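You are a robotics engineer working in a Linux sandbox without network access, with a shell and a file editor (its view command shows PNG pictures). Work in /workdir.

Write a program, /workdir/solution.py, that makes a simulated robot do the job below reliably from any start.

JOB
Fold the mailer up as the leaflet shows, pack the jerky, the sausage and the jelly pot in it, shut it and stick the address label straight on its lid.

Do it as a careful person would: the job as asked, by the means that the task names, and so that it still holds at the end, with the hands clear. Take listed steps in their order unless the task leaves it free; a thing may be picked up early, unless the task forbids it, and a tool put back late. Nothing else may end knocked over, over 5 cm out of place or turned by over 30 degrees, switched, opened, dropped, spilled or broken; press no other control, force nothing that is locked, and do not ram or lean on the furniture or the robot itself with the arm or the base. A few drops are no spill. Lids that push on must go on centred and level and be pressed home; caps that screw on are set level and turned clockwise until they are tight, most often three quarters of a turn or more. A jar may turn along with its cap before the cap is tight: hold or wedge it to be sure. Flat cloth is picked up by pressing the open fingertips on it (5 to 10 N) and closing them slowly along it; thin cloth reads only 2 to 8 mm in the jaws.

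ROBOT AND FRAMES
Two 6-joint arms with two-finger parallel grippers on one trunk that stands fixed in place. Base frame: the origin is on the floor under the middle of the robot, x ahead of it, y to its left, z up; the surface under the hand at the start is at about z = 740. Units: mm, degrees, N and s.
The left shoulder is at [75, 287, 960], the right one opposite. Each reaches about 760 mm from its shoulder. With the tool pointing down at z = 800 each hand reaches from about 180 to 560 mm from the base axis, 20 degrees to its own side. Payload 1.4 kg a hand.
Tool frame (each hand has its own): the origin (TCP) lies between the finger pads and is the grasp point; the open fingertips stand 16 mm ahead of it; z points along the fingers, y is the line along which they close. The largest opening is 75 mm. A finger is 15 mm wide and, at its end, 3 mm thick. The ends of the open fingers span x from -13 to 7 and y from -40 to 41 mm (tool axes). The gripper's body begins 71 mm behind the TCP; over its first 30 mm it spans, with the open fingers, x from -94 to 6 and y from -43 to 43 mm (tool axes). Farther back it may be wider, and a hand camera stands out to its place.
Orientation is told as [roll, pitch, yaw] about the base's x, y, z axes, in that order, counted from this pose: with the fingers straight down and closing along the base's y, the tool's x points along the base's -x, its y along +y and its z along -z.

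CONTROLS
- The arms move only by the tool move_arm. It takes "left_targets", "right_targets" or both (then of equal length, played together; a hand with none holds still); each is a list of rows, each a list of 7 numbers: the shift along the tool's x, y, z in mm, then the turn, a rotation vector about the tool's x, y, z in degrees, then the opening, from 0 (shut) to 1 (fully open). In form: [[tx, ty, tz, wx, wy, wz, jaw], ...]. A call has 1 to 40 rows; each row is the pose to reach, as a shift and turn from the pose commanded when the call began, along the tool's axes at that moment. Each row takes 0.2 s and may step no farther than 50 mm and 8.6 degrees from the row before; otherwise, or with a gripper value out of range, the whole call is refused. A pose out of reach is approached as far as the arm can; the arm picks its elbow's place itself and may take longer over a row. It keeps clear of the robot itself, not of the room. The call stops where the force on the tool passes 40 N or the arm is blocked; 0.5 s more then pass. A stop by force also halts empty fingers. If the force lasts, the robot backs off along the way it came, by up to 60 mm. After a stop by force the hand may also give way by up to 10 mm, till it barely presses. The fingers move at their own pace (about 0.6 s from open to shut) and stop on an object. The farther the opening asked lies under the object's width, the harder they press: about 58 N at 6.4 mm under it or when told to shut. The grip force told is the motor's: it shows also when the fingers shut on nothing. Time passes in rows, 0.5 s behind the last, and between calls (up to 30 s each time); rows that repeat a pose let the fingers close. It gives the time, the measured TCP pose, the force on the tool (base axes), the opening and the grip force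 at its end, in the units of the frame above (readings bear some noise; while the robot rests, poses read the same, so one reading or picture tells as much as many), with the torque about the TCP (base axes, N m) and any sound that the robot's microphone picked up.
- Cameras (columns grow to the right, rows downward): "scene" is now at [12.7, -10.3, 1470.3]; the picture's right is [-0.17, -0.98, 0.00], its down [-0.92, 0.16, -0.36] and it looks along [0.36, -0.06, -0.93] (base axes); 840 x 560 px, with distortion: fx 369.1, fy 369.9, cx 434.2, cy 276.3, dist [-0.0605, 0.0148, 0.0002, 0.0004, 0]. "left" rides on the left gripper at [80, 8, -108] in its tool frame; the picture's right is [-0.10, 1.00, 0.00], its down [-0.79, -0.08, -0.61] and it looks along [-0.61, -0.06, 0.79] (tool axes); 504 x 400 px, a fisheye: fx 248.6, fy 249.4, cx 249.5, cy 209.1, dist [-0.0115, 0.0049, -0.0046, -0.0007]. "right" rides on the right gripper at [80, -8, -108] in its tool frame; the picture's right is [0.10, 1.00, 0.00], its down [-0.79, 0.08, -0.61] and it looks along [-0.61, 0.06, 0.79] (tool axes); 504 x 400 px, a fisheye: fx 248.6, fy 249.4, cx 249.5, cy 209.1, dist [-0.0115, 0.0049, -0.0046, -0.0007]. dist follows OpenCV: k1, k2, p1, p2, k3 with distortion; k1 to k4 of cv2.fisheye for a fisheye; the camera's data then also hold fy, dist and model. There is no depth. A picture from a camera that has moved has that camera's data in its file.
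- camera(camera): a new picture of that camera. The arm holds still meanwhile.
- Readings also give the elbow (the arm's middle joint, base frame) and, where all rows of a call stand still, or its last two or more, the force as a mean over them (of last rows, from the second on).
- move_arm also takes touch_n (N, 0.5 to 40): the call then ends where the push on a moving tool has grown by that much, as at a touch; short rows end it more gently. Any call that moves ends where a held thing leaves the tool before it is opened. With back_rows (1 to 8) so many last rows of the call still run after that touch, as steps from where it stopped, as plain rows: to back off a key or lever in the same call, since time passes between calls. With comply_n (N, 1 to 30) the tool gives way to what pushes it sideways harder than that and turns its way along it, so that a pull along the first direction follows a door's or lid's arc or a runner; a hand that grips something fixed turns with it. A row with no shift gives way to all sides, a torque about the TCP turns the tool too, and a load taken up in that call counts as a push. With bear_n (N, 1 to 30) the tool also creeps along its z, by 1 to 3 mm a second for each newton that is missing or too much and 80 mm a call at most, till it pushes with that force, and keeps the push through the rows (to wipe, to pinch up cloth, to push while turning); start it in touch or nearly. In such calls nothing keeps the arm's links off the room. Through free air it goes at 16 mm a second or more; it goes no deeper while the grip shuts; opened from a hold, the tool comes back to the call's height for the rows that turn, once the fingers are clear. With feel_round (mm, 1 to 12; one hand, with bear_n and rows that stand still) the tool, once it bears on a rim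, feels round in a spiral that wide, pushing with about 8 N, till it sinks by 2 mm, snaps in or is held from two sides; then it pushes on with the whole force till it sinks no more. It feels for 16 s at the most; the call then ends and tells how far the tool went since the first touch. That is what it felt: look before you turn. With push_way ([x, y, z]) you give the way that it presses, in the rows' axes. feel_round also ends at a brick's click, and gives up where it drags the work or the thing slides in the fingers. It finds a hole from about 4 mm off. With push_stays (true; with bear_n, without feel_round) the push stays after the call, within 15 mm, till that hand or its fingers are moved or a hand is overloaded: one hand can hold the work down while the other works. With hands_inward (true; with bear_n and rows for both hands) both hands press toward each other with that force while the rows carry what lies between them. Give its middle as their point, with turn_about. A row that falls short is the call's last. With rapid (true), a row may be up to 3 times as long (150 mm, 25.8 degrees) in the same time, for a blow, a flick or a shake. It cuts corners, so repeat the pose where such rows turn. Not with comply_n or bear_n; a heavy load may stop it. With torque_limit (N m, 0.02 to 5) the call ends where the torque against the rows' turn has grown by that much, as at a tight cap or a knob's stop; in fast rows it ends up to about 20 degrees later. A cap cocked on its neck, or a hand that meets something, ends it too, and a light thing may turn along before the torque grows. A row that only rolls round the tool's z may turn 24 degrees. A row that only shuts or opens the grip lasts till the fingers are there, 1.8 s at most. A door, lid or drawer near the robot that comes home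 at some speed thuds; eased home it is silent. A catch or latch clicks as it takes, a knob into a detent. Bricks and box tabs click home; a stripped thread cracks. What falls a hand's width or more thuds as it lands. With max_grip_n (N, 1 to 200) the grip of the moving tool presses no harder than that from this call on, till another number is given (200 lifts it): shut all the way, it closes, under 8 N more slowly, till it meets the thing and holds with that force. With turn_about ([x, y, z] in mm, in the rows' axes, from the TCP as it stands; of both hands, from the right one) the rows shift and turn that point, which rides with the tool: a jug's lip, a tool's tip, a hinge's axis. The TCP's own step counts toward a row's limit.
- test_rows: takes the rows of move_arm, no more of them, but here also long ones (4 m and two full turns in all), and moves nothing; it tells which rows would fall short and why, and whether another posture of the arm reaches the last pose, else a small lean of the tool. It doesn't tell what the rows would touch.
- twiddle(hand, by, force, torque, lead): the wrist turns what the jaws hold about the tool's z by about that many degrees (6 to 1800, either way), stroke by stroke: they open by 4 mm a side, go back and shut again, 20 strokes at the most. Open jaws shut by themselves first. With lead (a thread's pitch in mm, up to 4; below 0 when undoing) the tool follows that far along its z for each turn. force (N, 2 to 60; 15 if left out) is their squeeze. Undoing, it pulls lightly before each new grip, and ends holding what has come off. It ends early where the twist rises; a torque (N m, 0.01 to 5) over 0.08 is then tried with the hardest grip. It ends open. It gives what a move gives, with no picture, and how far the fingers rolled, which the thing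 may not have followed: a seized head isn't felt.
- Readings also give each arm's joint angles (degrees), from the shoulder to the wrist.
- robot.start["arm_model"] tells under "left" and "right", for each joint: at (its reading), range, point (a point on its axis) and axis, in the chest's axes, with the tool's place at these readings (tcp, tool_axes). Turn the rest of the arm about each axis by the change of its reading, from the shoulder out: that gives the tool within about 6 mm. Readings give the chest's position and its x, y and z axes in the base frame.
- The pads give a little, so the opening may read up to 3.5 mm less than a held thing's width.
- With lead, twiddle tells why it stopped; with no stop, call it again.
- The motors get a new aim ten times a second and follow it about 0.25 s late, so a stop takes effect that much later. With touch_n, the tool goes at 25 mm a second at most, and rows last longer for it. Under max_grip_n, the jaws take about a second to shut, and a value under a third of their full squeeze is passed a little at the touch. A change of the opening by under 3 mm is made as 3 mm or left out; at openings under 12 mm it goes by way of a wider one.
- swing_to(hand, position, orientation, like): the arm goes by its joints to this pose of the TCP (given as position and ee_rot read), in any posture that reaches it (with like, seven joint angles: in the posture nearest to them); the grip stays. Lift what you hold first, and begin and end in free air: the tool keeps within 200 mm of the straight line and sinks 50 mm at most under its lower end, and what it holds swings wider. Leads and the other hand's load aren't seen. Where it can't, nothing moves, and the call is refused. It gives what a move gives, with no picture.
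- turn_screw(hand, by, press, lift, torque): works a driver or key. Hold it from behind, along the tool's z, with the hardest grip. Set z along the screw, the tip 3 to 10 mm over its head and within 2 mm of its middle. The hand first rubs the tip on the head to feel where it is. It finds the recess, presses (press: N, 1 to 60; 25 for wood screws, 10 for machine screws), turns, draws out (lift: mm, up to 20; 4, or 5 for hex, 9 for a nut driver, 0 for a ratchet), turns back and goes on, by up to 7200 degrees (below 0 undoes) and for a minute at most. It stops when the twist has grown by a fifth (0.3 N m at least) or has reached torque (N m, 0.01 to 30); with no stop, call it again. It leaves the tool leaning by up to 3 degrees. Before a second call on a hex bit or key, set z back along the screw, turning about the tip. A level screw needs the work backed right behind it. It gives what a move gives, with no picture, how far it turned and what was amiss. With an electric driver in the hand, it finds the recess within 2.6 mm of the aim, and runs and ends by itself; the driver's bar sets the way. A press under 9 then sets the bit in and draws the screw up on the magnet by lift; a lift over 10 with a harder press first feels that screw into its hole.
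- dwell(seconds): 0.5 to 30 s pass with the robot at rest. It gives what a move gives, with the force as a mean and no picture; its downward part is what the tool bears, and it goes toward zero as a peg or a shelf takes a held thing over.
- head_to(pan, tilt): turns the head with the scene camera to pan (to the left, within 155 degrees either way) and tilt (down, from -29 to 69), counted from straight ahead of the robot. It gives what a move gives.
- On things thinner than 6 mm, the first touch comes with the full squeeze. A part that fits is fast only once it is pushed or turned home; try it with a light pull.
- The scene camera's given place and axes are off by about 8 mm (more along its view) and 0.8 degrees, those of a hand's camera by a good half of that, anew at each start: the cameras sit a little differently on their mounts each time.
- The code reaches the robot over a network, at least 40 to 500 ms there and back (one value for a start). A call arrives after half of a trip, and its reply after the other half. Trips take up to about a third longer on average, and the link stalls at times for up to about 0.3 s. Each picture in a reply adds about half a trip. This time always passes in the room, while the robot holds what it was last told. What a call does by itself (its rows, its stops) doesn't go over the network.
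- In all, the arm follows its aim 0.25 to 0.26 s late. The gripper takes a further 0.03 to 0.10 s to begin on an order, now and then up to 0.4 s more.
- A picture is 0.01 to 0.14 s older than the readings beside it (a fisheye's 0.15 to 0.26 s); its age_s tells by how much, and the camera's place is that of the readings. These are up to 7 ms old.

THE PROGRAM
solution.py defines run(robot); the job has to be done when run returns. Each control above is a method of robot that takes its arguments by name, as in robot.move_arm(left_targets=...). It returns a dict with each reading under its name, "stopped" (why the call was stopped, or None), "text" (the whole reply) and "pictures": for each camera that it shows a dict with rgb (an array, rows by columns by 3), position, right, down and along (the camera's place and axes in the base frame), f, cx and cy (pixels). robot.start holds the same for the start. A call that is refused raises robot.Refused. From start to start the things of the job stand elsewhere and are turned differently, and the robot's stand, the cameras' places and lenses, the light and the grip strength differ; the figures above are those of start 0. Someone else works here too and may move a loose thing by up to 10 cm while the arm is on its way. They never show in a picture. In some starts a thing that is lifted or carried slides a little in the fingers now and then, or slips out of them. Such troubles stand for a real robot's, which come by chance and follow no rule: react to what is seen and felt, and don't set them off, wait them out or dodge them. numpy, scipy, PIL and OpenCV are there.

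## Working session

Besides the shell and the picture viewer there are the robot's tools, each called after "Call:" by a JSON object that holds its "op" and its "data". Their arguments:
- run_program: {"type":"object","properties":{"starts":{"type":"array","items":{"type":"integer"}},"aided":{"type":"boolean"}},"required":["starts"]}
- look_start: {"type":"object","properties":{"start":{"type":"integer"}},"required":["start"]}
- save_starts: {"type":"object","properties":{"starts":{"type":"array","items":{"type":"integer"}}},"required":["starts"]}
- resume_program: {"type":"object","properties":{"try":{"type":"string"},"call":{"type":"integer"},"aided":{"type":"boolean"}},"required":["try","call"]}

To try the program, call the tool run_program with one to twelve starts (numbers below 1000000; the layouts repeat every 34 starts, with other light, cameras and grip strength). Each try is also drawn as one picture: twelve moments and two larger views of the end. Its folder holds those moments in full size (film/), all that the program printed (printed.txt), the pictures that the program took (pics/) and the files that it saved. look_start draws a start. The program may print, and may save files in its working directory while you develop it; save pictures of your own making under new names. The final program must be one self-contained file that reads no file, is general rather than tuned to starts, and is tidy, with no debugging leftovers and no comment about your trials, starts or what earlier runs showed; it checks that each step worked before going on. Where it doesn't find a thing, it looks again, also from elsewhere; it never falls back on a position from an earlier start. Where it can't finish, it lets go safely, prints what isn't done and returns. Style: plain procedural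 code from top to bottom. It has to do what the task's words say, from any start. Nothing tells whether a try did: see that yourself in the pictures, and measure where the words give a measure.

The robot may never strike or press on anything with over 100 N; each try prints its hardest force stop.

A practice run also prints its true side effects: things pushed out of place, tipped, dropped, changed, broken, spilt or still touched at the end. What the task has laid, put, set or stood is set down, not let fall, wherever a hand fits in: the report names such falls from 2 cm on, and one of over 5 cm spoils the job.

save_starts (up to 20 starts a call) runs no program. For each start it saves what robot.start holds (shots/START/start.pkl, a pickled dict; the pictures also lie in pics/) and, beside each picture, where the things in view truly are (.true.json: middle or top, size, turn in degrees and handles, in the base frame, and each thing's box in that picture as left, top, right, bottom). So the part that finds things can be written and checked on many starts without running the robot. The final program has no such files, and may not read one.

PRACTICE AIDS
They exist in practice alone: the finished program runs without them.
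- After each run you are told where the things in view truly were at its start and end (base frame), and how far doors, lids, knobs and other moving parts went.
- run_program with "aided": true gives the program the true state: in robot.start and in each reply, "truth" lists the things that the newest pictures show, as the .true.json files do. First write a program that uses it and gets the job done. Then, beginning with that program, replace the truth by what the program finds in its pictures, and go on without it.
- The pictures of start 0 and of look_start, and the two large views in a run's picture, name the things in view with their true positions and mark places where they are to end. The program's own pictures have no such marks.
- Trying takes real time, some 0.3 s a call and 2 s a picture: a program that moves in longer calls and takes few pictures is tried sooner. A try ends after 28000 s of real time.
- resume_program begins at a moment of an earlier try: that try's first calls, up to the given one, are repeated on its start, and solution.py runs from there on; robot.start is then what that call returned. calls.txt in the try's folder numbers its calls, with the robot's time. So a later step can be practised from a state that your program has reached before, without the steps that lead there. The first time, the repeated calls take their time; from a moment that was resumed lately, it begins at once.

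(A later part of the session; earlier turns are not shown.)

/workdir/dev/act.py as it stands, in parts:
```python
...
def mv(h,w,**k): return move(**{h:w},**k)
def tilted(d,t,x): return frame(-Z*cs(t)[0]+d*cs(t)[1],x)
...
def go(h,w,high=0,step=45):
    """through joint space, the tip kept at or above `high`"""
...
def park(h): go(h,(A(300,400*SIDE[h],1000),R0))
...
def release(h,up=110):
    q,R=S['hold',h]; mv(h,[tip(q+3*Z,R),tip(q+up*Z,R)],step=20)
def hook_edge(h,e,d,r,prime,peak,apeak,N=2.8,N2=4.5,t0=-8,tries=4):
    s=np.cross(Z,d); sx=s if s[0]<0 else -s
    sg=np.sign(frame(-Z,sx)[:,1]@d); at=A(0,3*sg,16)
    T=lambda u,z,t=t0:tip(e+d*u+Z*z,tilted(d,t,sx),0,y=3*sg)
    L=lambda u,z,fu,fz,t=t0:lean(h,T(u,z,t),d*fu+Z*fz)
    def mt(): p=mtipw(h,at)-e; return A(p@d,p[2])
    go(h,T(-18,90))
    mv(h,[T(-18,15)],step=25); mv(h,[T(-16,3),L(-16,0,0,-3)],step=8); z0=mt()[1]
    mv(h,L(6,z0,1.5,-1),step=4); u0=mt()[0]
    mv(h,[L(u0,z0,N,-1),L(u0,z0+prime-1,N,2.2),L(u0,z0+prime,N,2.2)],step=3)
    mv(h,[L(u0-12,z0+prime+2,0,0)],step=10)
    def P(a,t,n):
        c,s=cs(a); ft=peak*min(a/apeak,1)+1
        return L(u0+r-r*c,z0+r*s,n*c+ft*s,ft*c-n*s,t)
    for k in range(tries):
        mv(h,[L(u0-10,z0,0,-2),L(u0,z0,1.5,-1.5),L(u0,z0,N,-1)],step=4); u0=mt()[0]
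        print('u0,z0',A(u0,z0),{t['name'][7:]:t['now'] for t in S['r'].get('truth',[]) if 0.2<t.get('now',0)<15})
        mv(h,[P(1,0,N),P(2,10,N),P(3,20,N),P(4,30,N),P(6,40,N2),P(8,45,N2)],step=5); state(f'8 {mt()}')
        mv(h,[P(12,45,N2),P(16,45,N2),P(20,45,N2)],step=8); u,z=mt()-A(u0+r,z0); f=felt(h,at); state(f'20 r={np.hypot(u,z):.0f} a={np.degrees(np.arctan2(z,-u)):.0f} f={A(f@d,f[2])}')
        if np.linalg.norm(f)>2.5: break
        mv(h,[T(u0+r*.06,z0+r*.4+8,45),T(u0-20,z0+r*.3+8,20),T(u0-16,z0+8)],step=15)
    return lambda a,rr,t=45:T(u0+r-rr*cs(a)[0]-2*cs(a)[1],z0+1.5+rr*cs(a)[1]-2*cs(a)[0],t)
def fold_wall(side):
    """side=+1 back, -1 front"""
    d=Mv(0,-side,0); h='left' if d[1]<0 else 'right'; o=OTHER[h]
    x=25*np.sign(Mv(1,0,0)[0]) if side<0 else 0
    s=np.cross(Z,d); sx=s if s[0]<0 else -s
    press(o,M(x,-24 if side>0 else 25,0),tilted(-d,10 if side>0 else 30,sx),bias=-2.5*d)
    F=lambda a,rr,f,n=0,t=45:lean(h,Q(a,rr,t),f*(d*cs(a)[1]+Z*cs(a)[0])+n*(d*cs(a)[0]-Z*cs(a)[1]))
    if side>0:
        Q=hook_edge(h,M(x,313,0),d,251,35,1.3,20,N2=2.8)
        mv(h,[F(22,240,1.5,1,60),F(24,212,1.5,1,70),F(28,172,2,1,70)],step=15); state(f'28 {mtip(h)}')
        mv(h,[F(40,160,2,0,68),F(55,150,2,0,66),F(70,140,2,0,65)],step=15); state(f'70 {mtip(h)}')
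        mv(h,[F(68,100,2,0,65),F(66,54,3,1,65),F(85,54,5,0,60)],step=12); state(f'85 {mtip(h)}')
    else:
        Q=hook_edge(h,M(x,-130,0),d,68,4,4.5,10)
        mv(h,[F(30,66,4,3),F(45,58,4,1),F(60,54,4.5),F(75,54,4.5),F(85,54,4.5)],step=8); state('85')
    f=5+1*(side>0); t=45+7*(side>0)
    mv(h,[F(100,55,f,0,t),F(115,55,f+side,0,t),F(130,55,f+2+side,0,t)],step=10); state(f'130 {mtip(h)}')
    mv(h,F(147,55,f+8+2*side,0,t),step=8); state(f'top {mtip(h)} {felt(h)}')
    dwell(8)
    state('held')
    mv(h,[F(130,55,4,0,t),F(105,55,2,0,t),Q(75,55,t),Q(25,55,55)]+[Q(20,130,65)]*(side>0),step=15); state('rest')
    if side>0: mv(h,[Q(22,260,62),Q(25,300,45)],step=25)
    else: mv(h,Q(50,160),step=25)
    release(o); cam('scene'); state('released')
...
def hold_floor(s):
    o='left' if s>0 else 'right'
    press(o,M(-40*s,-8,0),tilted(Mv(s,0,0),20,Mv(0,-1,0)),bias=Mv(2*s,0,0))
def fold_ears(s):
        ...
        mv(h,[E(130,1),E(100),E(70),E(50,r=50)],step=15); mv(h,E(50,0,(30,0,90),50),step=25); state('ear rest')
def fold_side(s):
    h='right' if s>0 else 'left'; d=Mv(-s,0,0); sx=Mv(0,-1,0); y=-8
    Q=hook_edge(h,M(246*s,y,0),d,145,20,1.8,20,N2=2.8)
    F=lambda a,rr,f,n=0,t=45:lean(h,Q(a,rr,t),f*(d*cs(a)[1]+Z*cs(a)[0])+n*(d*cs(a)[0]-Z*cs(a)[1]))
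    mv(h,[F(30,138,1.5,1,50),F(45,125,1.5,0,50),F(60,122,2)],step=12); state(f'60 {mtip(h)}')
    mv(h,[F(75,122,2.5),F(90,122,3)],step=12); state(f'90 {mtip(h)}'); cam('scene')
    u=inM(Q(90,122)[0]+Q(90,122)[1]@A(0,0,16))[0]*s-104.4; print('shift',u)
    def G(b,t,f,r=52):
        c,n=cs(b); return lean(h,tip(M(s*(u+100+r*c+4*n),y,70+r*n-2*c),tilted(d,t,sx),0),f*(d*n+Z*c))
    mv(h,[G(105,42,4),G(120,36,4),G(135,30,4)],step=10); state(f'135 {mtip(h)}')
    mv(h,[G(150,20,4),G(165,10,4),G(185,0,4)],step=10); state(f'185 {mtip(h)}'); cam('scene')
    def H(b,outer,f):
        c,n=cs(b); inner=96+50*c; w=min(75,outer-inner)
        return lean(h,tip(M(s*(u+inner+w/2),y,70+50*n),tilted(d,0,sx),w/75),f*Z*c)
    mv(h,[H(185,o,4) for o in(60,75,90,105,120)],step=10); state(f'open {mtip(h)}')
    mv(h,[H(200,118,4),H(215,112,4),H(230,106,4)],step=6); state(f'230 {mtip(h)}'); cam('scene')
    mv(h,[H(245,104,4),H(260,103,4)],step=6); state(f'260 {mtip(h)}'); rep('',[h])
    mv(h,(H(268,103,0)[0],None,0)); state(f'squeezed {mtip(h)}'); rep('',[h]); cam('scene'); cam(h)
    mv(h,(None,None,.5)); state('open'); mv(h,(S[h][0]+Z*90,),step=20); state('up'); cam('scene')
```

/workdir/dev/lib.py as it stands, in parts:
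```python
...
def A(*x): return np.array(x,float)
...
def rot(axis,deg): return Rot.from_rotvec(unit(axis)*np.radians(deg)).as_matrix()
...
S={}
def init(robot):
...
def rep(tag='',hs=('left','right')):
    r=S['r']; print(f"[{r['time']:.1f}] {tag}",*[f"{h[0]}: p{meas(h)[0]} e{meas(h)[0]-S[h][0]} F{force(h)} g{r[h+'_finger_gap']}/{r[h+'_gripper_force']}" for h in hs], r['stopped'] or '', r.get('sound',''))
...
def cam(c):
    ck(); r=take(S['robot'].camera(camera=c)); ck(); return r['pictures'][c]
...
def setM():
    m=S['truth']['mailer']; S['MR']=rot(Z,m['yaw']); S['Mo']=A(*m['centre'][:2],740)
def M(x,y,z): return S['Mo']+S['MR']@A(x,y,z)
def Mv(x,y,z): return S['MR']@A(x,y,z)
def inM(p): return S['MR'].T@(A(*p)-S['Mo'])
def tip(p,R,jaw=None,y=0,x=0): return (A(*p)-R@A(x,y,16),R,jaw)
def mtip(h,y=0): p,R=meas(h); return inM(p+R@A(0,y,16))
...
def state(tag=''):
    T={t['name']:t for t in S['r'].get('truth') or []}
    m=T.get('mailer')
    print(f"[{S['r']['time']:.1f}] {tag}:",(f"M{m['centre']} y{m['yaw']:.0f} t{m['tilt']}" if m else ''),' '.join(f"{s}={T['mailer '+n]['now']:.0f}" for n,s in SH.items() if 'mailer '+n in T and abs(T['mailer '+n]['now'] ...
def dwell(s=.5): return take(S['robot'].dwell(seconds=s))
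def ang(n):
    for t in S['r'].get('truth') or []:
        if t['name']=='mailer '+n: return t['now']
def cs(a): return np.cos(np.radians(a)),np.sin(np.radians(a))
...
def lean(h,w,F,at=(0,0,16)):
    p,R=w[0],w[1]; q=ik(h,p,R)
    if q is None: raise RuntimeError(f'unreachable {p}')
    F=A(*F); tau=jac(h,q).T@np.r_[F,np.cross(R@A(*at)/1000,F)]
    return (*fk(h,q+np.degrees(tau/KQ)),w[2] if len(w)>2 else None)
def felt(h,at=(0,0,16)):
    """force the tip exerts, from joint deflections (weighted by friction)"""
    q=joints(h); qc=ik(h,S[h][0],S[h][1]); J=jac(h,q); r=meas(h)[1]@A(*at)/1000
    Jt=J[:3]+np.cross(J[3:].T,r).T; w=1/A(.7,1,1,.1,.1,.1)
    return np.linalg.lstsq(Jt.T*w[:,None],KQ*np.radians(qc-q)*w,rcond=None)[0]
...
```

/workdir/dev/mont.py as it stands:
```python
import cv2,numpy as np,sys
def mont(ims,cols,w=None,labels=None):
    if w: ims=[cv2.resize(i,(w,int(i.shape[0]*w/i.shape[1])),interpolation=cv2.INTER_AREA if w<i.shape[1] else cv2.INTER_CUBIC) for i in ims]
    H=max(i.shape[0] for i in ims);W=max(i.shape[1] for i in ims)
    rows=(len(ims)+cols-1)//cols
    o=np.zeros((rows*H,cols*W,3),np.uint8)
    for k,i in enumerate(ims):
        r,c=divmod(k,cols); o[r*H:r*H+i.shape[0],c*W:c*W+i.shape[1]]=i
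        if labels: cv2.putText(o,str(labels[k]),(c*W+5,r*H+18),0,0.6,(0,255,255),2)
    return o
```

Call:
{"op": "resume_program", "data": {"try": "runs/035_start4", "call": 68, "aided": true}}

```text
start 4: the program ran to its end; ended at 298 s after 70 calls; force stops 0; side effects: parcel box is still touched; picture: runs/041_start4/film.png
truly, at the start (base frame, mm): mailer middle [367.0, 103.0, 741.0], turned -165.0 degrees; jerky middle [301.0, 339.0, 750.0], turned 35.0 degrees; mailer inside top [368.0, 99.0, 743.0], turned -165.0 degrees; sausage middle [457.0, 437.0, 758.0], turned 39.0 degrees; jelly pot middle [333.0, 439.0, 759.0], turned 72.0 degrees; address label middle [386.0, -324.0, 815.0], turned -109.0 degrees; label feeder middle [425.0, -337.0, 777.0], turned -109.0 degrees; mailer front wall middle [343.0, 195.0, 741.0], turned to 0.0 degrees (shut 90.0, open 0.0); mailer left front ear middle [465.0, 226.0, 741.0], turned to -0.0 degrees (shut 90.0, open 0.0); mailer right front ear middle [223.0, 163.0, 741.0], turned to -0.0 degrees (shut 90.0, open 0.0); mailer tuck flap middle [438.0, -169.0, 741.0], turned to -0.0 degrees (shut 90.0, open 0.0); mailer right lid wing middle [304.0, -111.0, 741.0], turned to 0.0 degrees (shut 90.0, open 0.0); mailer left outer wall middle [499.0, 137.0, 741.0], turned to 0.0 degrees (shut 90.0, open 0.0); mailer right outer wall middle [236.0, 69.0, 741.0], turned to -0.0 degrees (shut 90.0, open 0.0); mailer left wall top middle [535.0, 146.0, 741.0], turned to 0.0 degrees (shut 90.0, open 0.0); mailer right wall top middle [200.0, 59.0, 741.0], turned to -0.0 degrees (shut 90.0, open 0.0)
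truly, at the end (base frame, mm): mailer middle [400.0, 107.0, 741.0], turned -90.0 degrees; jerky middle [297.0, 344.0, 750.0], turned 41.0 degrees; mailer inside top [404.0, 107.0, 743.0], turned -90.0 degrees; sausage middle [457.0, 437.0, 758.0], turned 39.0 degrees; jelly pot middle [333.0, 439.0, 759.0], turned 72.0 degrees; address label middle [387.0, -324.0, 815.0], turned -110.0 degrees; mailer front wall middle [329.0, 108.0, 775.0], turned to 74.5 degrees (shut 90.0, open 0.0); mailer left outer wall middle [400.0, 243.0, 742.0], turned to 0.0 degrees (shut 90.0, open 0.0); mailer right front ear middle [354.0, 1.0, 780.0], turned to 71.3 degrees (shut 90.0, open 0.0); mailer left front ear middle [329.0, 233.0, 773.0], turned to -0.9 degrees (shut 90.0, open 0.0); mailer right back ear middle [458.0, -1.0, 783.0], turned to 67.2 degrees (shut 90.0, open 0.0); mailer back wall middle [480.0, 107.0, 770.0], turned to 56.7 degrees (shut 90.0, open 0.0); mailer left back ear middle [480.0, 232.0, 769.0], turned to -1.1 degrees (shut 90.0, open 0.0); mailer left wall top middle [400.0, 281.0, 742.0], turned to -0.0 degrees (shut 90.0, open 0.0); mailer right outer wall middle [399.0, -28.0, 742.0], turned to 1.1 degrees (shut 90.0, open 0.0); mailer right wall top middle [399.0, -66.0, 743.0], turned to 0.0 degrees (shut 90.0, open 0.0)
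truly, parts that move: mailer front wall turns from 90 (shut) to 0 (open) degrees: 0 at the start, 0 to 89.3 on the way, 74.5 at the end; mailer left front ear turns from 90 (shut) to 0 (open) degrees: -0 at the start, -0.9 to -0 on the way, -0.9 at the end; mailer right front ear turns from 90 (shut) to 0 (open) degrees: -0 at the start, -0.9 to 158.7 on the way, 71.3 at the end; mailer tuck flap turns from 90 (shut) to 0 (open) degrees: -0 at the start, -0 to -0 on the way, -0 at the end; mailer right lid wing turns from 90 (shut) to 0 (open) degrees: 0 at the start, 0 to 1.2 on the way, 1.2 at the end; mailer left outer wall turns from 90 (shut) to 0 (open) degrees: 0 at the start, 0 to 0.1 on the way, 0 at the end; mailer right outer wall turns from 90 (shut) to 0 (open) degrees: -0 at the start, -0 to 16 on the way, 1.1 at the end; mailer left wall top turns from 90 (shut) to 0 (open) degrees: 0 at the start, 0 to 0 on the way, -0 at the end
] y-90 t0 F=89 B=56 lfe=-1 rfe=79 lbe=-1 rbe=83
[219.3] ear150 [ 69.2 -48.4  17. ]: M[400.0, 107.0, 741.0] y-90 t0 F=74 B=56 lfe=-1 rfe=159 lbe=-1 rbe=83
[225.7] ear rest: M[400.0, 107.0, 741.0] y-90 t0 F=74 B=56 lfe=-1 rfe=90 lbe=-1
u0,z0 [ 2.6 -0.1] {'right inner wall': 0.7, 'right wall top': 0.5}
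[244.6] 8 [ 9.8 29.3]: M[400.0, 107.0, 741.0] y-90 t0 F=74 B=56 lfe=-1 rfe=90 lbe=-1 Ro=8 Rt=5 Ri=5
[246.4] 20 r=140 a=24 f=[0.4 1.4]: M[400.0, 107.0, 741.0] y-90 t0 F=74 B=56 lfe=-1 rfe=90 lbe=-1 Ro=15 Rt=10 Ri=9
u0,z0 [ 2.7 -0.1] {'right outer wall': 0.5}
[254.5] 8 [17.2 33.6]: M[400.0, 107.0, 741.0] y-90 t0 F=74 B=56 lfe=-1 rfe=90 lbe=-1 Rt=1 Ri=1
[256.4] 20 r=137 a=26 f=[-0.3  0.3]: M[400.0, 107.0, 741.0] y-90 t0 F=74 B=56 lfe=-1 rfe=90 lbe=-1 Rt=1 Ri=1
u0,z0 [ 2.3 -0.1] {'right inner wall': 0.9, 'right wall top': 0.7}
[264.6] 8 [10.  29.5]: M[400.0, 107.0, 741.0] y-90 t0 F=74 B=56 lfe=-1 rfe=90 lbe=-1 Ro=8 Rt=5 Ri=4
[266.4] 20 r=140 a=23 f=[1.  1.1]: M[400.0, 107.0, 741.0] y-90 t0 F=74 B=56 lfe=-1 rfe=90 lbe=-1 Ro=15 Rt=9 Ri=8
u0,z0 [ 2.8 -0.1] {'right outer wall': 0.8}
[274.5] 8 [ 9.5 28.3]: M[400.0, 107.0, 741.0] y-90 t0 F=74 B=56 lfe=-1 rfe=90 lbe=-1 Ro=8 Rt=5 Ri=4
[276.4] 20 r=140 a=24 f=[0.9 1.2]: M[400.0, 107.0, 741.0] y-90 t0 F=74 B=56 lfe=-1 rfe=90 lbe=-1 Ro=16 Rt=9 Ri=8
[282.4] 60 [156.4  -8.  110.1]: M[400.0, 107.0, 741.0] y-90 t0 F=74 B=56 lfe=-1 rfe=90 lbe=-1 rbe=83 Ro=1
[284.3] 90 [ 92.1  -9.3 132.5]: M[400.0, 107.0, 741.0] y-90 t0 F=74 B=56 lfe=-1 rfe=90 lbe=-1 rbe=83 Ro=1
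shift -2.107898549698163
[286.4] 135 [ 57.8  -9.4 106.3]: M[400.0, 107.0, 741.0] y-90 t0 F=74 B=56 lfe=-1 rfe=90 lbe=-1 rbe=83 Ro=1
[288.2] 185 [51.5 -8.6 56.3]: M[400.0, 107.0, 741.0] y-90 t0 F=74 B=56 lfe=-1 rfe=90 lbe=-1 rbe=83 Ro=1
[290.1] open [ 82.9 -10.3  51.4]: M[400.0, 107.0, 741.0] y-90 t0 F=74 B=56 lfe=-1 rfe=72 lbe=-1 rbe=83 Ro=1
[291.9] 230 [83.3 -7.  29.3]: M[400.0, 107.0, 741.0] y-90 t0 F=75 B=56 lfe=-1 rfe=75 lbe=-1 rbe=83 Ro=1
[293.1] 260 [92.1 -8.  24.2]: M[400.0, 107.0, 741.0] y-90 t0 F=75 B=56 lfe=-1 rfe=75 lbe=-1 rbe=77 Ro=1
[293.1]  r: p[391.9  15.1 780.2] e[0.2 1.9 5.6] F[7.7 7.8 0.3] g15.5/0.2  
[294.5] squeezed [95.6 -7.7 22.2]: M[400.0, 107.0, 741.0] y-90 t0 F=75 B=56 lfe=-1 rfe=75 lbe=-1 rbe=76 Ro=1
[294.5]  r: p[392.3  11.6 778.2] e[0.3 1.1 2.2] F[ 0.  -0.1  1.1] g0.0/39.6  
[295.9] open: M[400.0, 107.0, 741.0] y-90 t0 F=75 B=57 lfe=-1 rfe=69 lbe=-1 rbe=67 Ro=1
[297.5] up: M[400.0, 107.0, 741.0] y-90 t0 F=74 B=57 lfe=-1 rfe=71 lbe=-1 rbe=67 Ro=1
```

```bash
cd /workdir; python3 dev/v.py -n 6 -k 3 -w 504 --crop 260,150,560,370
```

```text
/workdir/runs/041_start4 093s 094s 103s 114s 124s 128s 157s 160s 163s 166s 167r 170s
```

View /workdir/dev/a.png

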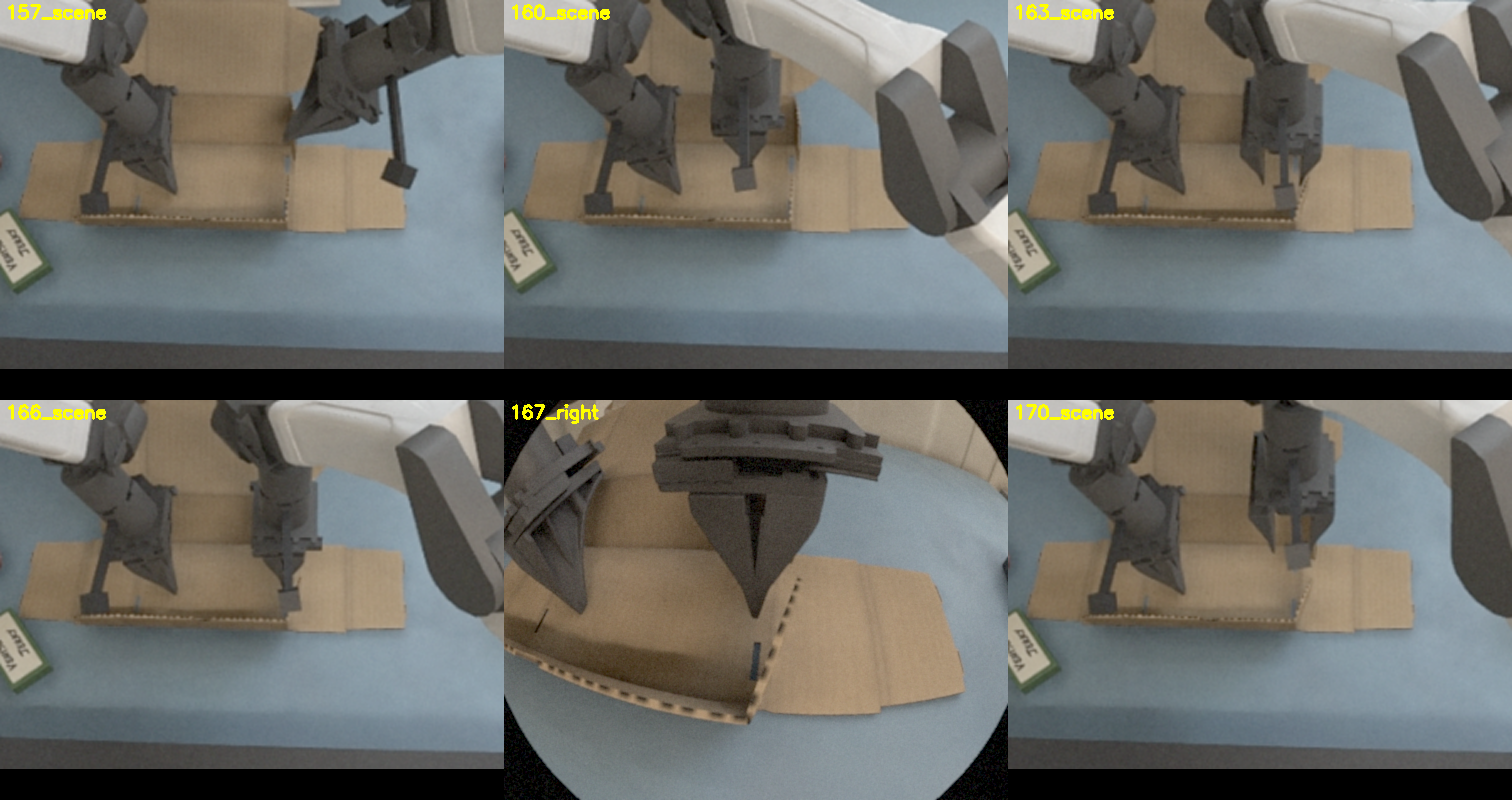

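```bash
cd /workdir; grep -n "22[4-9]\.. s" runs/041_start4/calls.txt; python3 - <<'E'
s=open('dev/act.py').read()
s=s.replace("def hook_edge(h,e,d,r,prime,peak,apeak,N=2.8,N2=4.5,t0=-8,tries=4):","def hook_edge(h,e,d,r,prime,peak,apeak,N=2.8,N2=4.5,t0=-8,tries=4,name=None):")
s=s.replace("        if np.linalg.norm(f)>2.5: break","        if (ang(name) or 0)>6: break")
s=s.replace("251,35,1.3,20,N2=2.8)","251,35,1.3,20,N2=2.8,name='back wall')").replace("d,68,4,4.5,10)","d,68,4,4.5,10,name='front wall')").replace("145,20,1.8,20,N2=2.8)","145,20,1.8,20,N2=2.8,name=h+' outer wall')")
open('dev/act.py','w').write(s)
s=open('dev/lib.py').read()
s=s.replace("""    T={t['name']:t for t in S['r'].get('truth') or []}
    m=T.get""","""    T={t['name']:t for t in S['r'].get('truth') or []}
    m=T.get""")
s=s.replace("if 'mailer '+n in T and abs(T['mailer '+n]['now'])>.6","if 'mailer '+n in T and abs(T['mailer '+n]['now'])>1.5")
s=s.replace("""(f"M{m['centre']} y{m['yaw']:.0f} t{m['tilt']}" if m else '')""","""(f"M{m['centre'][0]:.0f},{m['centre'][1]:.0f},{m['centre'][2]-741:.0f} y{m['yaw']:.0f} t{m['tilt']}" if m else '')""")
open('dev/lib.py','w').write(s)
E
cat > solution.py <<'E'
import sys; sys.path.insert(0,'/workdir/dev')
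from act import *
def run(robot):
    init(robot); S['tolerant']=1
    cam('scene'); setM(); fold_side(1)
E
```

```text
98:98 224.3 s move_arm
99:99 225.7 s move_arm
100:100 225.8 s camera
101:101 229.2 s move_arm
```

Call:
{"op": "resume_program", "data": {"try": "runs/041_start4", "call": 100, "aided": true}}

```text
start 4: the program ran to its end; ended at 265 s after 26 calls; force stops 0; side effects: parcel box is still touched; parcel box right inner is still touched; picture: runs/042_start4/film.png
truly, at the start (base frame, mm): mailer middle [367.0, 103.0, 741.0], turned -165.0 degrees; jerky middle [301.0, 339.0, 750.0], turned 35.0 degrees; mailer inside top [368.0, 99.0, 743.0], turned -165.0 degrees; sausage middle [457.0, 437.0, 758.0], turned 39.0 degrees; jelly pot middle [333.0, 439.0, 759.0], turned 72.0 degrees; address label middle [386.0, -324.0, 815.0], turned -109.0 degrees; label feeder middle [425.0, -337.0, 777.0], turned -109.0 degrees; mailer front wall middle [343.0, 195.0, 741.0], turned to 0.0 degrees (shut 90.0, open 0.0); mailer left front ear middle [465.0, 226.0, 741.0], turned to -0.0 degrees (shut 90.0, open 0.0); mailer right front ear middle [223.0, 163.0, 741.0], turned to -0.0 degrees (shut 90.0, open 0.0); mailer tuck flap middle [438.0, -169.0, 741.0], turned to -0.0 degrees (shut 90.0, open 0.0); mailer right lid wing middle [304.0, -111.0, 741.0], turned to 0.0 degrees (shut 90.0, open 0.0); mailer left outer wall middle [499.0, 137.0, 741.0], turned to 0.0 degrees (shut 90.0, open 0.0); mailer right outer wall middle [236.0, 69.0, 741.0], turned to -0.0 degrees (shut 90.0, open 0.0); mailer left wall top middle [535.0, 146.0, 741.0], turned to 0.0 degrees (shut 90.0, open 0.0); mailer right wall top middle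 [200.0, 59.0, 741.0], turned to -0.0 degrees (shut 90.0, open 0.0)
truly, at the end (base frame, mm): mailer middle [400.0, 107.0, 741.0], turned -90.0 degrees; jerky middle [297.0, 344.0, 750.0], turned 41.0 degrees; mailer inside top [404.0, 107.0, 743.0], turned -90.0 degrees; sausage middle [457.0, 437.0, 758.0], turned 39.0 degrees; jelly pot middle [333.0, 439.0, 759.0], turned 72.0 degrees; address label middle [387.0, -324.0, 815.0], turned -110.0 degrees; mailer right inner wall middle [399.0, -8.0, 837.0], turned to 45.4 degrees (shut 90.0, open 0.0); mailer right wall top middle [399.0, -27.0, 806.0], turned to 18.1 degrees (shut 90.0, open 0.0); mailer front wall middle [327.0, 108.0, 774.0], turned to 71.5 degrees (shut 90.0, open 0.0); mailer left outer wall middle [400.0, 243.0, 742.0], turned to 0.0 degrees (shut 90.0, open 0.0); mailer right front ear middle [353.0, 10.0, 782.0], turned to 89.5 degrees (shut 90.0, open 0.0); mailer right outer wall middle [399.0, -10.0, 772.0], turned to 61.4 degrees (shut 90.0, open 0.0); mailer left front ear middle [328.0, 233.0, 773.0], turned to -0.9 degrees (shut 90.0, open 0.0); mailer right back ear middle [454.0, 5.0, 784.0], turned to 80.4 degrees (shut 90.0, open 0.0); mailer back wall middle [479.0, 107.0, 771.0], turned to 59.1 degrees (shut 90.0, open 0.0); mailer left back ear middle [479.0, 232.0, 770.0], turned to -1.2 degrees (shut 90.0, open 0.0)
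truly, parts that move: mailer front wall turns from 90 (shut) to 0 (open) degrees: 0 at the start, 0 to 89.3 on the way, 71.5 at the end; mailer left front ear turns from 90 (shut) to 0 (open) degrees: -0 at the start, -0.9 to -0 on the way, -0.9 at the end; mailer right front ear turns from 90 (shut) to 0 (open) degrees: -0 at the start, -0.9 to 158.7 on the way, 89.5 at the end; mailer tuck flap turns from 90 (shut) to 0 (open) degrees: -0 at the start, -0 to -0 on the way, -0 at the end; mailer right lid wing turns from 90 (shut) to 0 (open) degrees: 0 at the start, 0 to 1.2 on the way, 1.2 at the end; mailer left outer wall turns from 90 (shut) to 0 (open) degrees: 0 at the start, 0 to 0.1 on the way, 0 at the end; mailer right outer wall turns from 90 (shut) to 0 (open) degrees: -0 at the start, -0 to 97.5 on the way, 61.4 at the end; mailer left wall top turns from 90 (shut) to 0 (open) degrees: 0 at the start, 0 to 0 on the way, 0 at the end
checkpoint 225.7_1295_1167.pkl 225.8_1295_1167.pkl
u0,z0 [ 2.4 -0.1] {'right inner wall': 0.7, 'right wall top': 0.5}
[244.8] 8 [10.  29.4]: M400,107,0 y-90 t0 F=74 B=56 rfe=90 Ro=8 Rt=5 Ri=5
[246.7] 20 r=140 a=24 f=[0.5 1.4]: M400,107,0 y-90 t0 F=74 B=56 rfe=90 Ro=16 Rt=9 Ri=8
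[249.1] 60 [159.4  -9.3 107.8]: M400,107,0 y-90 t0 F=74 B=56 rfe=90 Ro=56 Rt=8 Ri=7
[251.0] 90 [ 94.8  -9.1 131. ]: M400,107,0 y-90 t0 F=74 B=56 rfe=90 rbe=87 Ro=86 Rt=8 Ri=7
shift -1.7079442845595878
[253.1] 135 [ 57.5  -8.  113.5]: M400,107,0 y-90 t0 F=74 B=56 rfe=110 rbe=101 Ro=95 Rt=24 Ri=14
[255.1] 185 [46.1 -9.9 76.4]: M400,107,0 y-90 t0 F=74 B=56 rfe=117 rbe=103 Ro=97 Rt=18 Ri=62
[257.0] open [45.2 -4.  85.5]: M400,107,0 y-90 t0 F=73 B=56 rfe=90 rbe=84 Ro=82 Rt=20 Ri=74
[258.8] 230 [53.  -3.6 79.1]: M400,107,0 y-90 t0 F=73 B=57 rfe=90 rbe=91 Ro=87 Rt=14 Ri=81
[260.0] 260 [53.9 -3.2 72.6]: M400,107,0 y-90 t0 F=73 B=58 rfe=115 rbe=103 Ro=97 Rt=14 Ri=78
[260.0]  r: p[396.2  50.6 828.4] e[ 4.5 37.7 53.8] F[ 0.2  3.  13.8] g14.9/0.1  
[261.4] squeezed [60.  -3.2 70.4]: M400,107,0 y-90 t0 F=72 B=59 rfe=119 rbe=105 Ro=98 Rt=16 Ri=75
[261.4]  r: p[396.4  44.7 826.2] e[ 4.4 34.6 50.2] F[-0.9  2.7 14. ] g0.0/39.3  
[262.9] open: M400,107,0 y-90 t0 F=72 B=59 rfe=109 rbe=102 Ro=96 Rt=16 Ri=78
[264.6] up: M400,107,0 y-90 t0 F=72 B=59 rfe=90 rbe=80 Ro=61 Rt=18 Ri=45
```

```bash
cd /workdir; python3 dev/v.py -n 6 -k 3 -w 504 --crop 260,150,560,370
```

```text
/workdir/runs/042_start4 131s 132s 145s 148s 151s 154s 155r 158s
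```

View /workdir/dev/a.png

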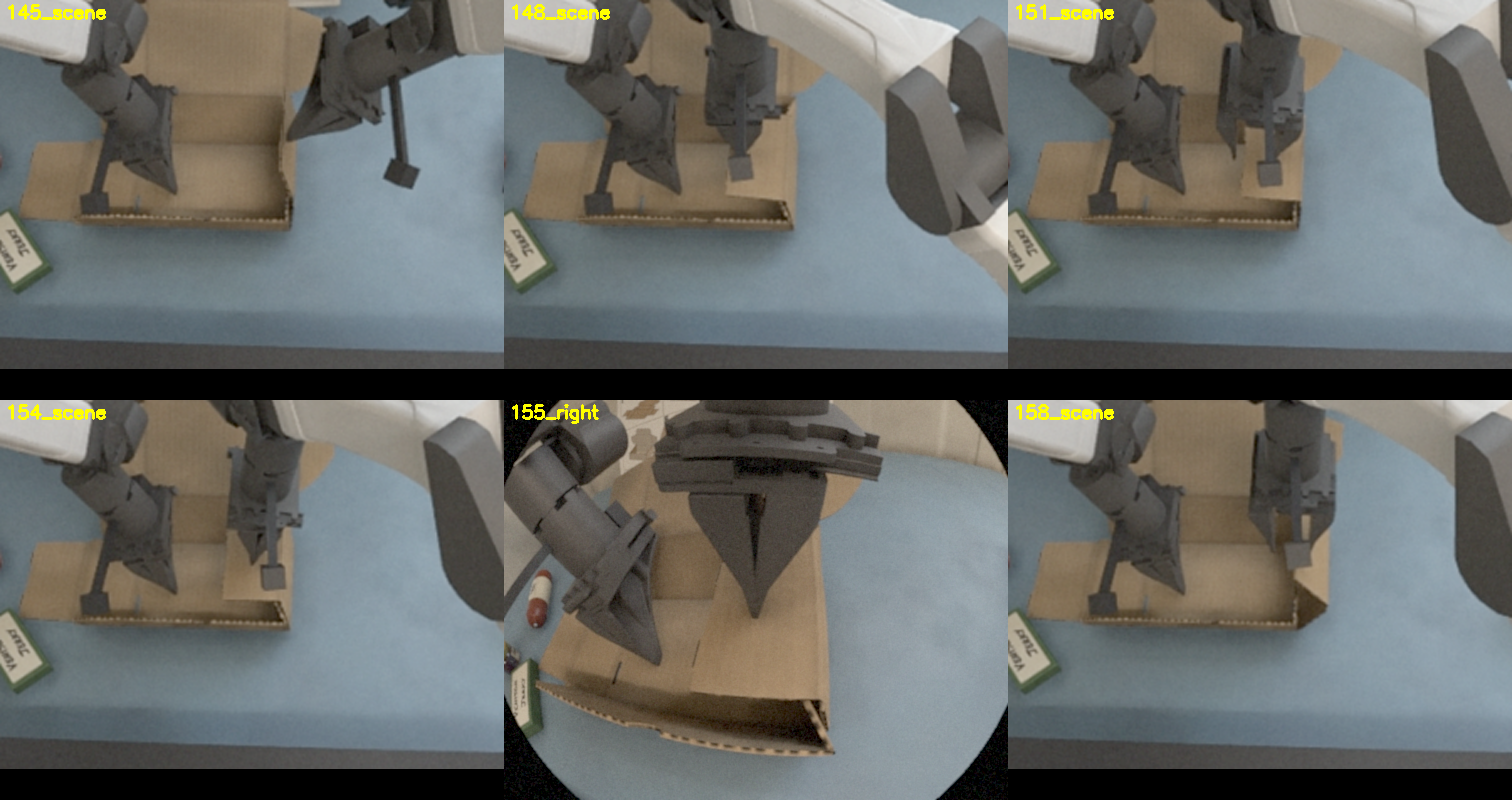

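```bash
cd /workdir
python3 - <<'E'
s=open('dev/act.py').read()
s=s[:s.index('def fold_side')]+'''def hold_ear(s,W=60):
    """the other hand pinches the far back ear and presses it down"""
    o='left' if s>0 else 'right'
    def P(w,jaw=None,up=0,t=None):
        u=A(0,*cs(w)); n=A(0,-cs(w)[1],cs(w)[0]); t=(w-W)*.8 if t is None else t
        return tip(M(*(A(-98*s,61.5,1.5+up)+u*14+n*40)),tilted(Mv(0,1,0),t,Mv(0,-1,0)),jaw)
    go(o,P(W,.7,75)); mv(o,P(W),step=20); mv(o,(None,None,0)); rep('ear pinched',[o]); state()
    mv(o,[P(w) for w in np.linspace(W,90,5)[1:]]+[lean(o,P(92),-18*Z+Mv(2*s,0,0))],step=8); state(f'ear down {mtip(o)} {felt(o)}')
def touch_front(s):
    h='right' if s>0 else 'left'; R=rot(Mv(1,0,0),10)@tilted(Mv(-s,0,0),20,Mv(-s,-.3,0))
    T=lambda y,z,f=0:lean(h,tip(M(80*s,y,z),R,0),Mv(0,f,0))
    go(h,T(-105,110)); mv(h,[T(-105,45),T(-80,45),T(-64,45,1.5)],step=15); state('touched'); mv(h,[T(-95,50),T(-95,110)],step=20); state('left')
def fold_side(s):
    h='right' if s>0 else 'left'; d=Mv(-s,0,0); sx=Mv(0,-1,0); y=-8
    Q=hook_edge(h,M(246*s,y,0),d,145,20,1.8,20,N2=2.8,name=h+' outer wall')
    F=lambda a,rr,f,n=0,t=45:lean(h,Q(a,rr,t),f*(d*cs(a)[1]+Z*cs(a)[0])+n*(d*cs(a)[0]-Z*cs(a)[1]))
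    mv(h,[F(30,138,1.5,1,50),F(45,125,1.5,0,50),F(60,118,1.5)],step=12); state(f'60 {mtip(h)}')
    mv(h,[F(75,118,2),F(88,118,2)],step=12); state(f'90 {mtip(h)}'); cam('scene')
    u=inM(Q(90,122)[0]+Q(90,122)[1]@A(0,0,16))[0]*s-105.8; print('shift',u)
    def G(b,t,f,w,r=50):
        """inner fingertip on the inner wall at angle b, jaws w apart"""
        c,n=cs(b); R=rot(Mv(1,0,0),np.interp(b,[90,150],[0,15]))@tilted(d,t,sx); sg=np.sign(R[:,1]@d); at=A(0,sg*w/2,16)
        P=A(np.interp(b,[90,180,270],[100.9,98.5,94])+r*c+np.interp(b,[90,180,270],[4,2,1.5])*n,y,np.interp(b,[180,270],[74,70])+r*n-2*c)
        if w>75: at[1]=sg*37.5
        return lean(h,tip(M(s*(u+P[0]),y,P[2]),R,w/75,y=at[1]),f*(d*n+Z*c),at)
    mv(h,[G(90,45,2.5,w) for w in(0,15,30,45,60,75)],step=10); state(f'open {mtip(h)}')
    mv(h,[G(105,42,4,75),G(120,36,4,75),G(135,28,4,75)],step=10); state(f'135 {mtip(h)}')
    mv(h,[G(150,18,4,75),G(165,8,4,75),G(185,0,4,72)],step=10); state(f'185 {mtip(h)}'); cam('scene')
    mv(h,[G(200,0,3,62),G(212,0,3,52),G(225,0,2,44)],step=6); state(f'225 {mtip(h)}'); cam('scene')
    mv(h,[G(240,0,1,34),G(255,0,1,23)],step=6); state(f'255 {mtip(h)}'); rep('',[h])
    mv(h,(*G(270,0,0,10)[:2],0)); state(f'squeezed {mtip(h)}'); rep('',[h]); cam('scene'); cam(h)
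    mv(h,(None,None,.5)); state('open'); mv(h,(S[h][0]+Z*90,),step=20); state('up'); cam('scene')
'''
open('dev/act.py','w').write(s)
E
cat > solution.py <<'E'
import sys; sys.path.insert(0,'/workdir/dev')
from act import *
def run(robot):
    init(robot); S['tolerant']=1
    cam('scene'); setM(); release('left'); park('left'); hold_floor(-1); fold_ears(-1); release('right'); park('right'); cam('scene'); setM(); state()
    hold_ear(1,52); touch_front(1); cam('scene'); setM(); fold_side(1)
E
```

```text
(no output)
```

Call:
{"op": "resume_program", "data": {"try": "runs/041_start4", "call": 100, "aided": true}}

```text
start 4: the program ran to its end; ended at 377 s after 74 calls; force stops 0; side effects: parcel box left back ear is still touched; picture: runs/043_start4/film.png
truly, at the start (base frame, mm): mailer middle [367.0, 103.0, 741.0], turned -165.0 degrees; jerky middle [301.0, 339.0, 750.0], turned 35.0 degrees; mailer inside top [368.0, 99.0, 743.0], turned -165.0 degrees; sausage middle [457.0, 437.0, 758.0], turned 39.0 degrees; jelly pot middle [333.0, 439.0, 759.0], turned 72.0 degrees; address label middle [386.0, -324.0, 815.0], turned -109.0 degrees; label feeder middle [425.0, -337.0, 777.0], turned -109.0 degrees; mailer front wall middle [343.0, 195.0, 741.0], turned to 0.0 degrees (shut 90.0, open 0.0); mailer left front ear middle [465.0, 226.0, 741.0], turned to -0.0 degrees (shut 90.0, open 0.0); mailer right front ear middle [223.0, 163.0, 741.0], turned to -0.0 degrees (shut 90.0, open 0.0); mailer tuck flap middle [438.0, -169.0, 741.0], turned to -0.0 degrees (shut 90.0, open 0.0); mailer right lid wing middle [304.0, -111.0, 741.0], turned to 0.0 degrees (shut 90.0, open 0.0); mailer left outer wall middle [499.0, 137.0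, 741.0], turned to 0.0 degrees (shut 90.0, open 0.0); mailer right outer wall middle [236.0, 69.0, 741.0], turned to -0.0 degrees (shut 90.0, open 0.0); mailer left wall top middle [535.0, 146.0, 741.0], turned to 0.0 degrees (shut 90.0, open 0.0); mailer right wall top middle [200.0, 59.0, 741.0], turned to -0.0 degrees (shut 90.0, open 0.0)
truly, at the end (base frame, mm): mailer middle [415.0, 101.0, 746.0], turned -82.0 degrees; jerky middle [294.0, 346.0, 750.0], turned 44.0 degrees; mailer inside top [419.0, 101.0, 747.0], turned -82.0 degrees; sausage middle [457.0, 437.0, 758.0], turned 39.0 degrees; jelly pot middle [333.0, 439.0, 759.0], turned 72.0 degrees; address label middle [387.0, -324.0, 815.0], turned -110.0 degrees; mailer left back ear middle [434.0, 207.0, 774.0], turned to 82.1 degrees (shut 90.0, open 0.0); mailer left outer wall middle [397.0, 235.0, 741.0], turned to 2.4 degrees (shut 90.0, open 0.0); mailer left front ear middle [358.0, 195.0, 781.0], turned to 85.5 degrees (shut 90.0, open 0.0); mailer left wall top middle [392.0, 273.0, 741.0], turned to 0.0 degrees (shut 90.0, open 0.0); mailer right front ear middle [384.0, 0.0, 789.0], turned to 89.6 degrees (shut 90.0, open 0.0); mailer right back ear middle [464.0, -1.0, 783.0], turned to 66.1 degrees (shut 90.0, open 0.0); mailer right lid wing middle [509.0, 3.0, 876.0], turned to 1.1 degrees (shut 90.0, open 0.0); mailer left inner wall middle [387.0, 310.0, 742.0], turned to 0.0 degrees (shut 90.0, open 0.0); mailer back wall middle [475.0, 110.0, 780.0], turned to 92.0 degrees (shut 90.0, open 0.0); mailer right outer wall middle [433.0, -33.0, 751.0], turned to -0.5 degrees (shut 90.0, open 0.0)
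truly, parts that move: mailer front wall turns from 90 (shut) to 0 (open) degrees: 0 at the start, 0 to 92.2 on the way, 74.7 at the end; mailer left front ear turns from 90 (shut) to 0 (open) degrees: -0 at the start, -0.9 to 152.2 on the way, 85.5 at the end; mailer right front ear turns from 90 (shut) to 0 (open) degrees: -0 at the start, -0 to 90.2 on the way, 89.6 at the end; mailer tuck flap turns from 90 (shut) to 0 (open) degrees: -0 at the start, -1.4 to -0 on the way, -1.4 at the end; mailer right lid wing turns from 90 (shut) to 0 (open) degrees: 0 at the start, 0 to 1.2 on the way, 1.1 at the end; mailer left outer wall turns from 90 (shut) to 0 (open) degrees: 0 at the start, 0 to 3.5 on the way, 2.4 at the end; mailer right outer wall turns from 90 (shut) to 0 (open) degrees: -0 at the start, -0.6 to 1.5 on the way, -0.5 at the end; mailer left wall top turns from 90 (shut) to 0 (open) degrees: 0 at the start, 0 to 0 on the way, 0 at the end
F=71 B=55 lfe=86 rfe=90 rbe=66
[280.8] : M400,107,1 y-90 t0 F=71 B=55 lfe=86 lbe=79 lid=-24
[287.6] ear pinched l: p[438.4 204.4 794.3] e[-0.2 -0.6  1.1] F[-1.5  0.3  0.4] g2.0/50.9  
[287.6] : M409,104,2 y-86 t2 F=71 B=58 lfe=85 lbe=86 rbe=66 lid=-23
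[292.3] ear down [-94.   17.6  15.8] [  1.6  -1.7 -21.3]: M416,101,4 y-82 t2 F=71 B=92 lfe=85 rfe=89 lbe=81 Lo=2 lid=-23
[300.2] touched: M416,101,4 y-82 t2 F=75 B=92 lfe=85 rfe=89 lbe=81 Lo=2
[302.0] left: M416,101,4 y-82 t2 F=75 B=92 lfe=85 rfe=89 lbe=81 Lo=2 lid=-23
u0,z0 [-0.6  0. ] {'right inner wall': 0.4, 'left outer wall': 2.1, 'left lid wing': 1.2}
[322.1] 8 [13.3 29.4]: M416,101,5 y-82 t3 B=92 lfe=86 lbe=81 Lo=3 Rt=8 Ri=7
[323.9] 20 r=135 a=23 f=[-0.1  2.1]: M416,101,6 y-82 t3 B=92 lfe=86 lbe=81 Lo=3 Rt=15 Ri=13
u0,z0 [0.3 0. ] {'left outer wall': 2.5, 'left lid wing': 1.2}
[332.2] 8 [13.6 30.2]: M416,101,5 y-82 t3 B=92 lfe=86 lbe=82 Lo=3 Rt=8 Ri=7
[334.0] 20 r=135 a=23 f=[-0.  2.]: M416,101,6 y-82 t3 B=92 lfe=86 lbe=82 Lo=3 Rt=15 Ri=13
u0,z0 [-0.2  0. ] {'left outer wall': 2.7, 'left lid wing': 1.2}
[342.4] 8 [13.  29.6]: M415,101,6 y-82 t3 B=92 lfe=86 lbe=82 Lo=3 Rt=8 Ri=6
[344.3] 20 r=136 a=24 f=[-0.1  2. ]: M415,101,7 y-82 t3 B=92 lfe=86 lbe=82 Lo=4 Rt=16 Ri=14
u0,z0 [-0.9  0. ] {'left outer wall': 2.8, 'left lid wing': 1.2}
[352.6] 8 [13.1 30.5]: M415,101,6 y-82 t3 B=92 lfe=86 lbe=82 Lo=3 Rt=8 Ri=6
[354.4] 20 r=135 a=24 f=[-0.3  1.8]: M415,101,7 y-82 t4 B=92 lfe=86 lbe=82 Lo=4 Rt=16 Ri=13
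[360.5] 60 [157.6 -10.6 105.5]: M415,101,5 y-82 t3 lfe=86 rfe=89 lbe=82 rbe=66 Lo=3
[362.5] 90 [101.9 -10.4 120.8]: M415,101,5 y-82 t3 B=92 lfe=86 rfe=89 lbe=82 rbe=66 Lo=3
shift 0.19771797510320255
[364.5] open [121.8  -8.3 105.9]: M415,101,5 y-82 t3 lfe=86 rfe=89 lbe=82 rbe=66 Lo=3
[366.4] 135 [ 93.9 -10.2  84.9]: M415,101,5 y-82 t3 lfe=86 rfe=89 lbe=82 rbe=66 Lo=3
[368.8] 185 [ 94.5 -16.7  60.4]: M415,101,5 y-82 t3 F=75 lfe=86 rfe=89 lbe=82 rbe=66 Lo=3
[370.8] 225 [ 93.1 -12.5  35.1]: M415,101,5 y-82 t3 F=75 lfe=86 rfe=89 lbe=82 rbe=66 Lo=3
[372.2] 255 [97.8 -9.6 23.9]: M415,101,5 y-82 t3 F=75 lfe=86 rfe=89 lbe=82 rbe=65 Lo=3
[372.2]  r: p[416.1   2.7 779.4] e[0.1 1.7 3.3] F[1.2 1.5 0.3] g23.1/0.0  
[373.7] squeezed [ 99.9 -10.4  20.6]: M415,101,4 y-82 t2 F=75 lfe=86 rfe=90 lbe=82 rbe=66 Lo=2
[373.7]  r: p[415.5   0.3 776.1] e[-2.1 -2.3  0.6] F[3.5 2.4 0.5] g2.3/50.7  
[375.1] open: M415,101,4 y-82 t2 F=75 lfe=86 rfe=90 lbe=82 rbe=57 Lo=2
[376.7] up: M415,101,5 y-82 t2 B=92 lfe=86 rfe=90 lbe=82 rbe=66 Lo=2
```

```bash
cd /workdir; python3 dev/v.py -n 9 -k 3 -w 504 --crop 240,150,560,370; head -22 runs/043*/printed.txt | cut -c1-200
```

```text
/workdir/runs/043_start4 132s 133s 146s 156s 162s 171s 199s 203s 205s 208s 209r 212s
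checkpoint 225.8_1295_1167.pkl 225.8_1295_1167.pkl
[244.6] ear0: M400,107,0 y-90 t0 F=74 B=56 rfe=90 rbe=76
[246.4] ear20 [-125.9   52.7   21.3]: M400,107,0 y-90 t0 F=74 B=69 rfe=90 lbe=36 rbe=66
[247.8] ear70 [-108.3   39.7   26.6]: M400,107,0 y-90 t0 F=74 B=69 rfe=90 lbe=74 rbe=66
[249.9] ear150 [-72.6  58.3  25.4]: M400,107,0 y-90 t0 F=74 B=55 rfe=90 lbe=140 rbe=66
[256.4] ear rest: M400,107,0 y-90 t0 F=74 B=55 rfe=90 lbe=79 rbe=66
[261.2] ear0: M400,107,0 y-90 t0 F=92 B=55 lfe=19 rfe=90 lbe=79 rbe=66
[263.1] ear20 [-136.8  -40.    22.1]: M400,107,0 y-90 t0 F=90 B=55 lfe=34 rfe=90 lbe=79 rbe=66
[264.5] ear70 [-112.2  -27.    21.7]: M400,107,0 y-90 t0 F=90 B=55 lfe=76 rfe=90 lbe=79 rbe=66
[266.7] ear150 [-71.1 -51.3  15.4]: M400,107,0 y-90 t0 F=71 B=55 lfe=152 rfe=90 lbe=79 rbe=66
[273.3] ear rest: M400,107,0 y-90 t0 F=71 B=55 lfe=86 rfe=90 rbe=66
[280.8] : M400,107,1 y-90 t0 F=71 B=55 lfe=86 lbe=79 lid=-24
[287.6] ear pinched l: p[438.4 204.4 794.3] e[-0.2 -0.6  1.1] F[-1.5  0.3  0.4] g2.0/50.9  
[287.6] : M409,104,2 y-86 t2 F=71 B=58 lfe=85 lbe=86 rbe=66 lid=-23
[292.3] ear down [-94.   17.6  15.8] [  1.6  -1.7 -21.3]: M416,101,4 y-82 t2 F=71 B=92 lfe=85 rfe=89 lbe=81 Lo=2 lid=-23
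[300.2] touched: M416,101,4 y-82 t2 F=75 B=92 lfe=85 rfe=89 lbe=81 Lo=2
[302.0] left: M416,101,4 y-82 t2 F=75 B=92 lfe=85 rfe=89 lbe=81 Lo=2 lid=-23
u0,z0 [-0.6  0. ] {'right inner wall': 0.4, 'left outer wall': 2.1, 'left lid wing': 1.2}
[322.1] 8 [13.3 29.4]: M416,101,5 y-82 t3 B=92 lfe=86 lbe=81 Lo=3 Rt=8 Ri=7
[323.9] 20 r=135 a=23 f=[-0.1  2.1]: M416,101,6 y-82 t3 B=92 lfe=86 lbe=81 Lo=3 Rt=15 Ri=13
u0,z0 [0.3 0. ] {'left outer wall': 2.5, 'left lid wing': 1.2}
[332.2] 8 [13.6 30.2]: M416,101,5 y-82 t3 B=92 lfe=86 lbe=82 Lo=3 Rt=8 Ri=7
```

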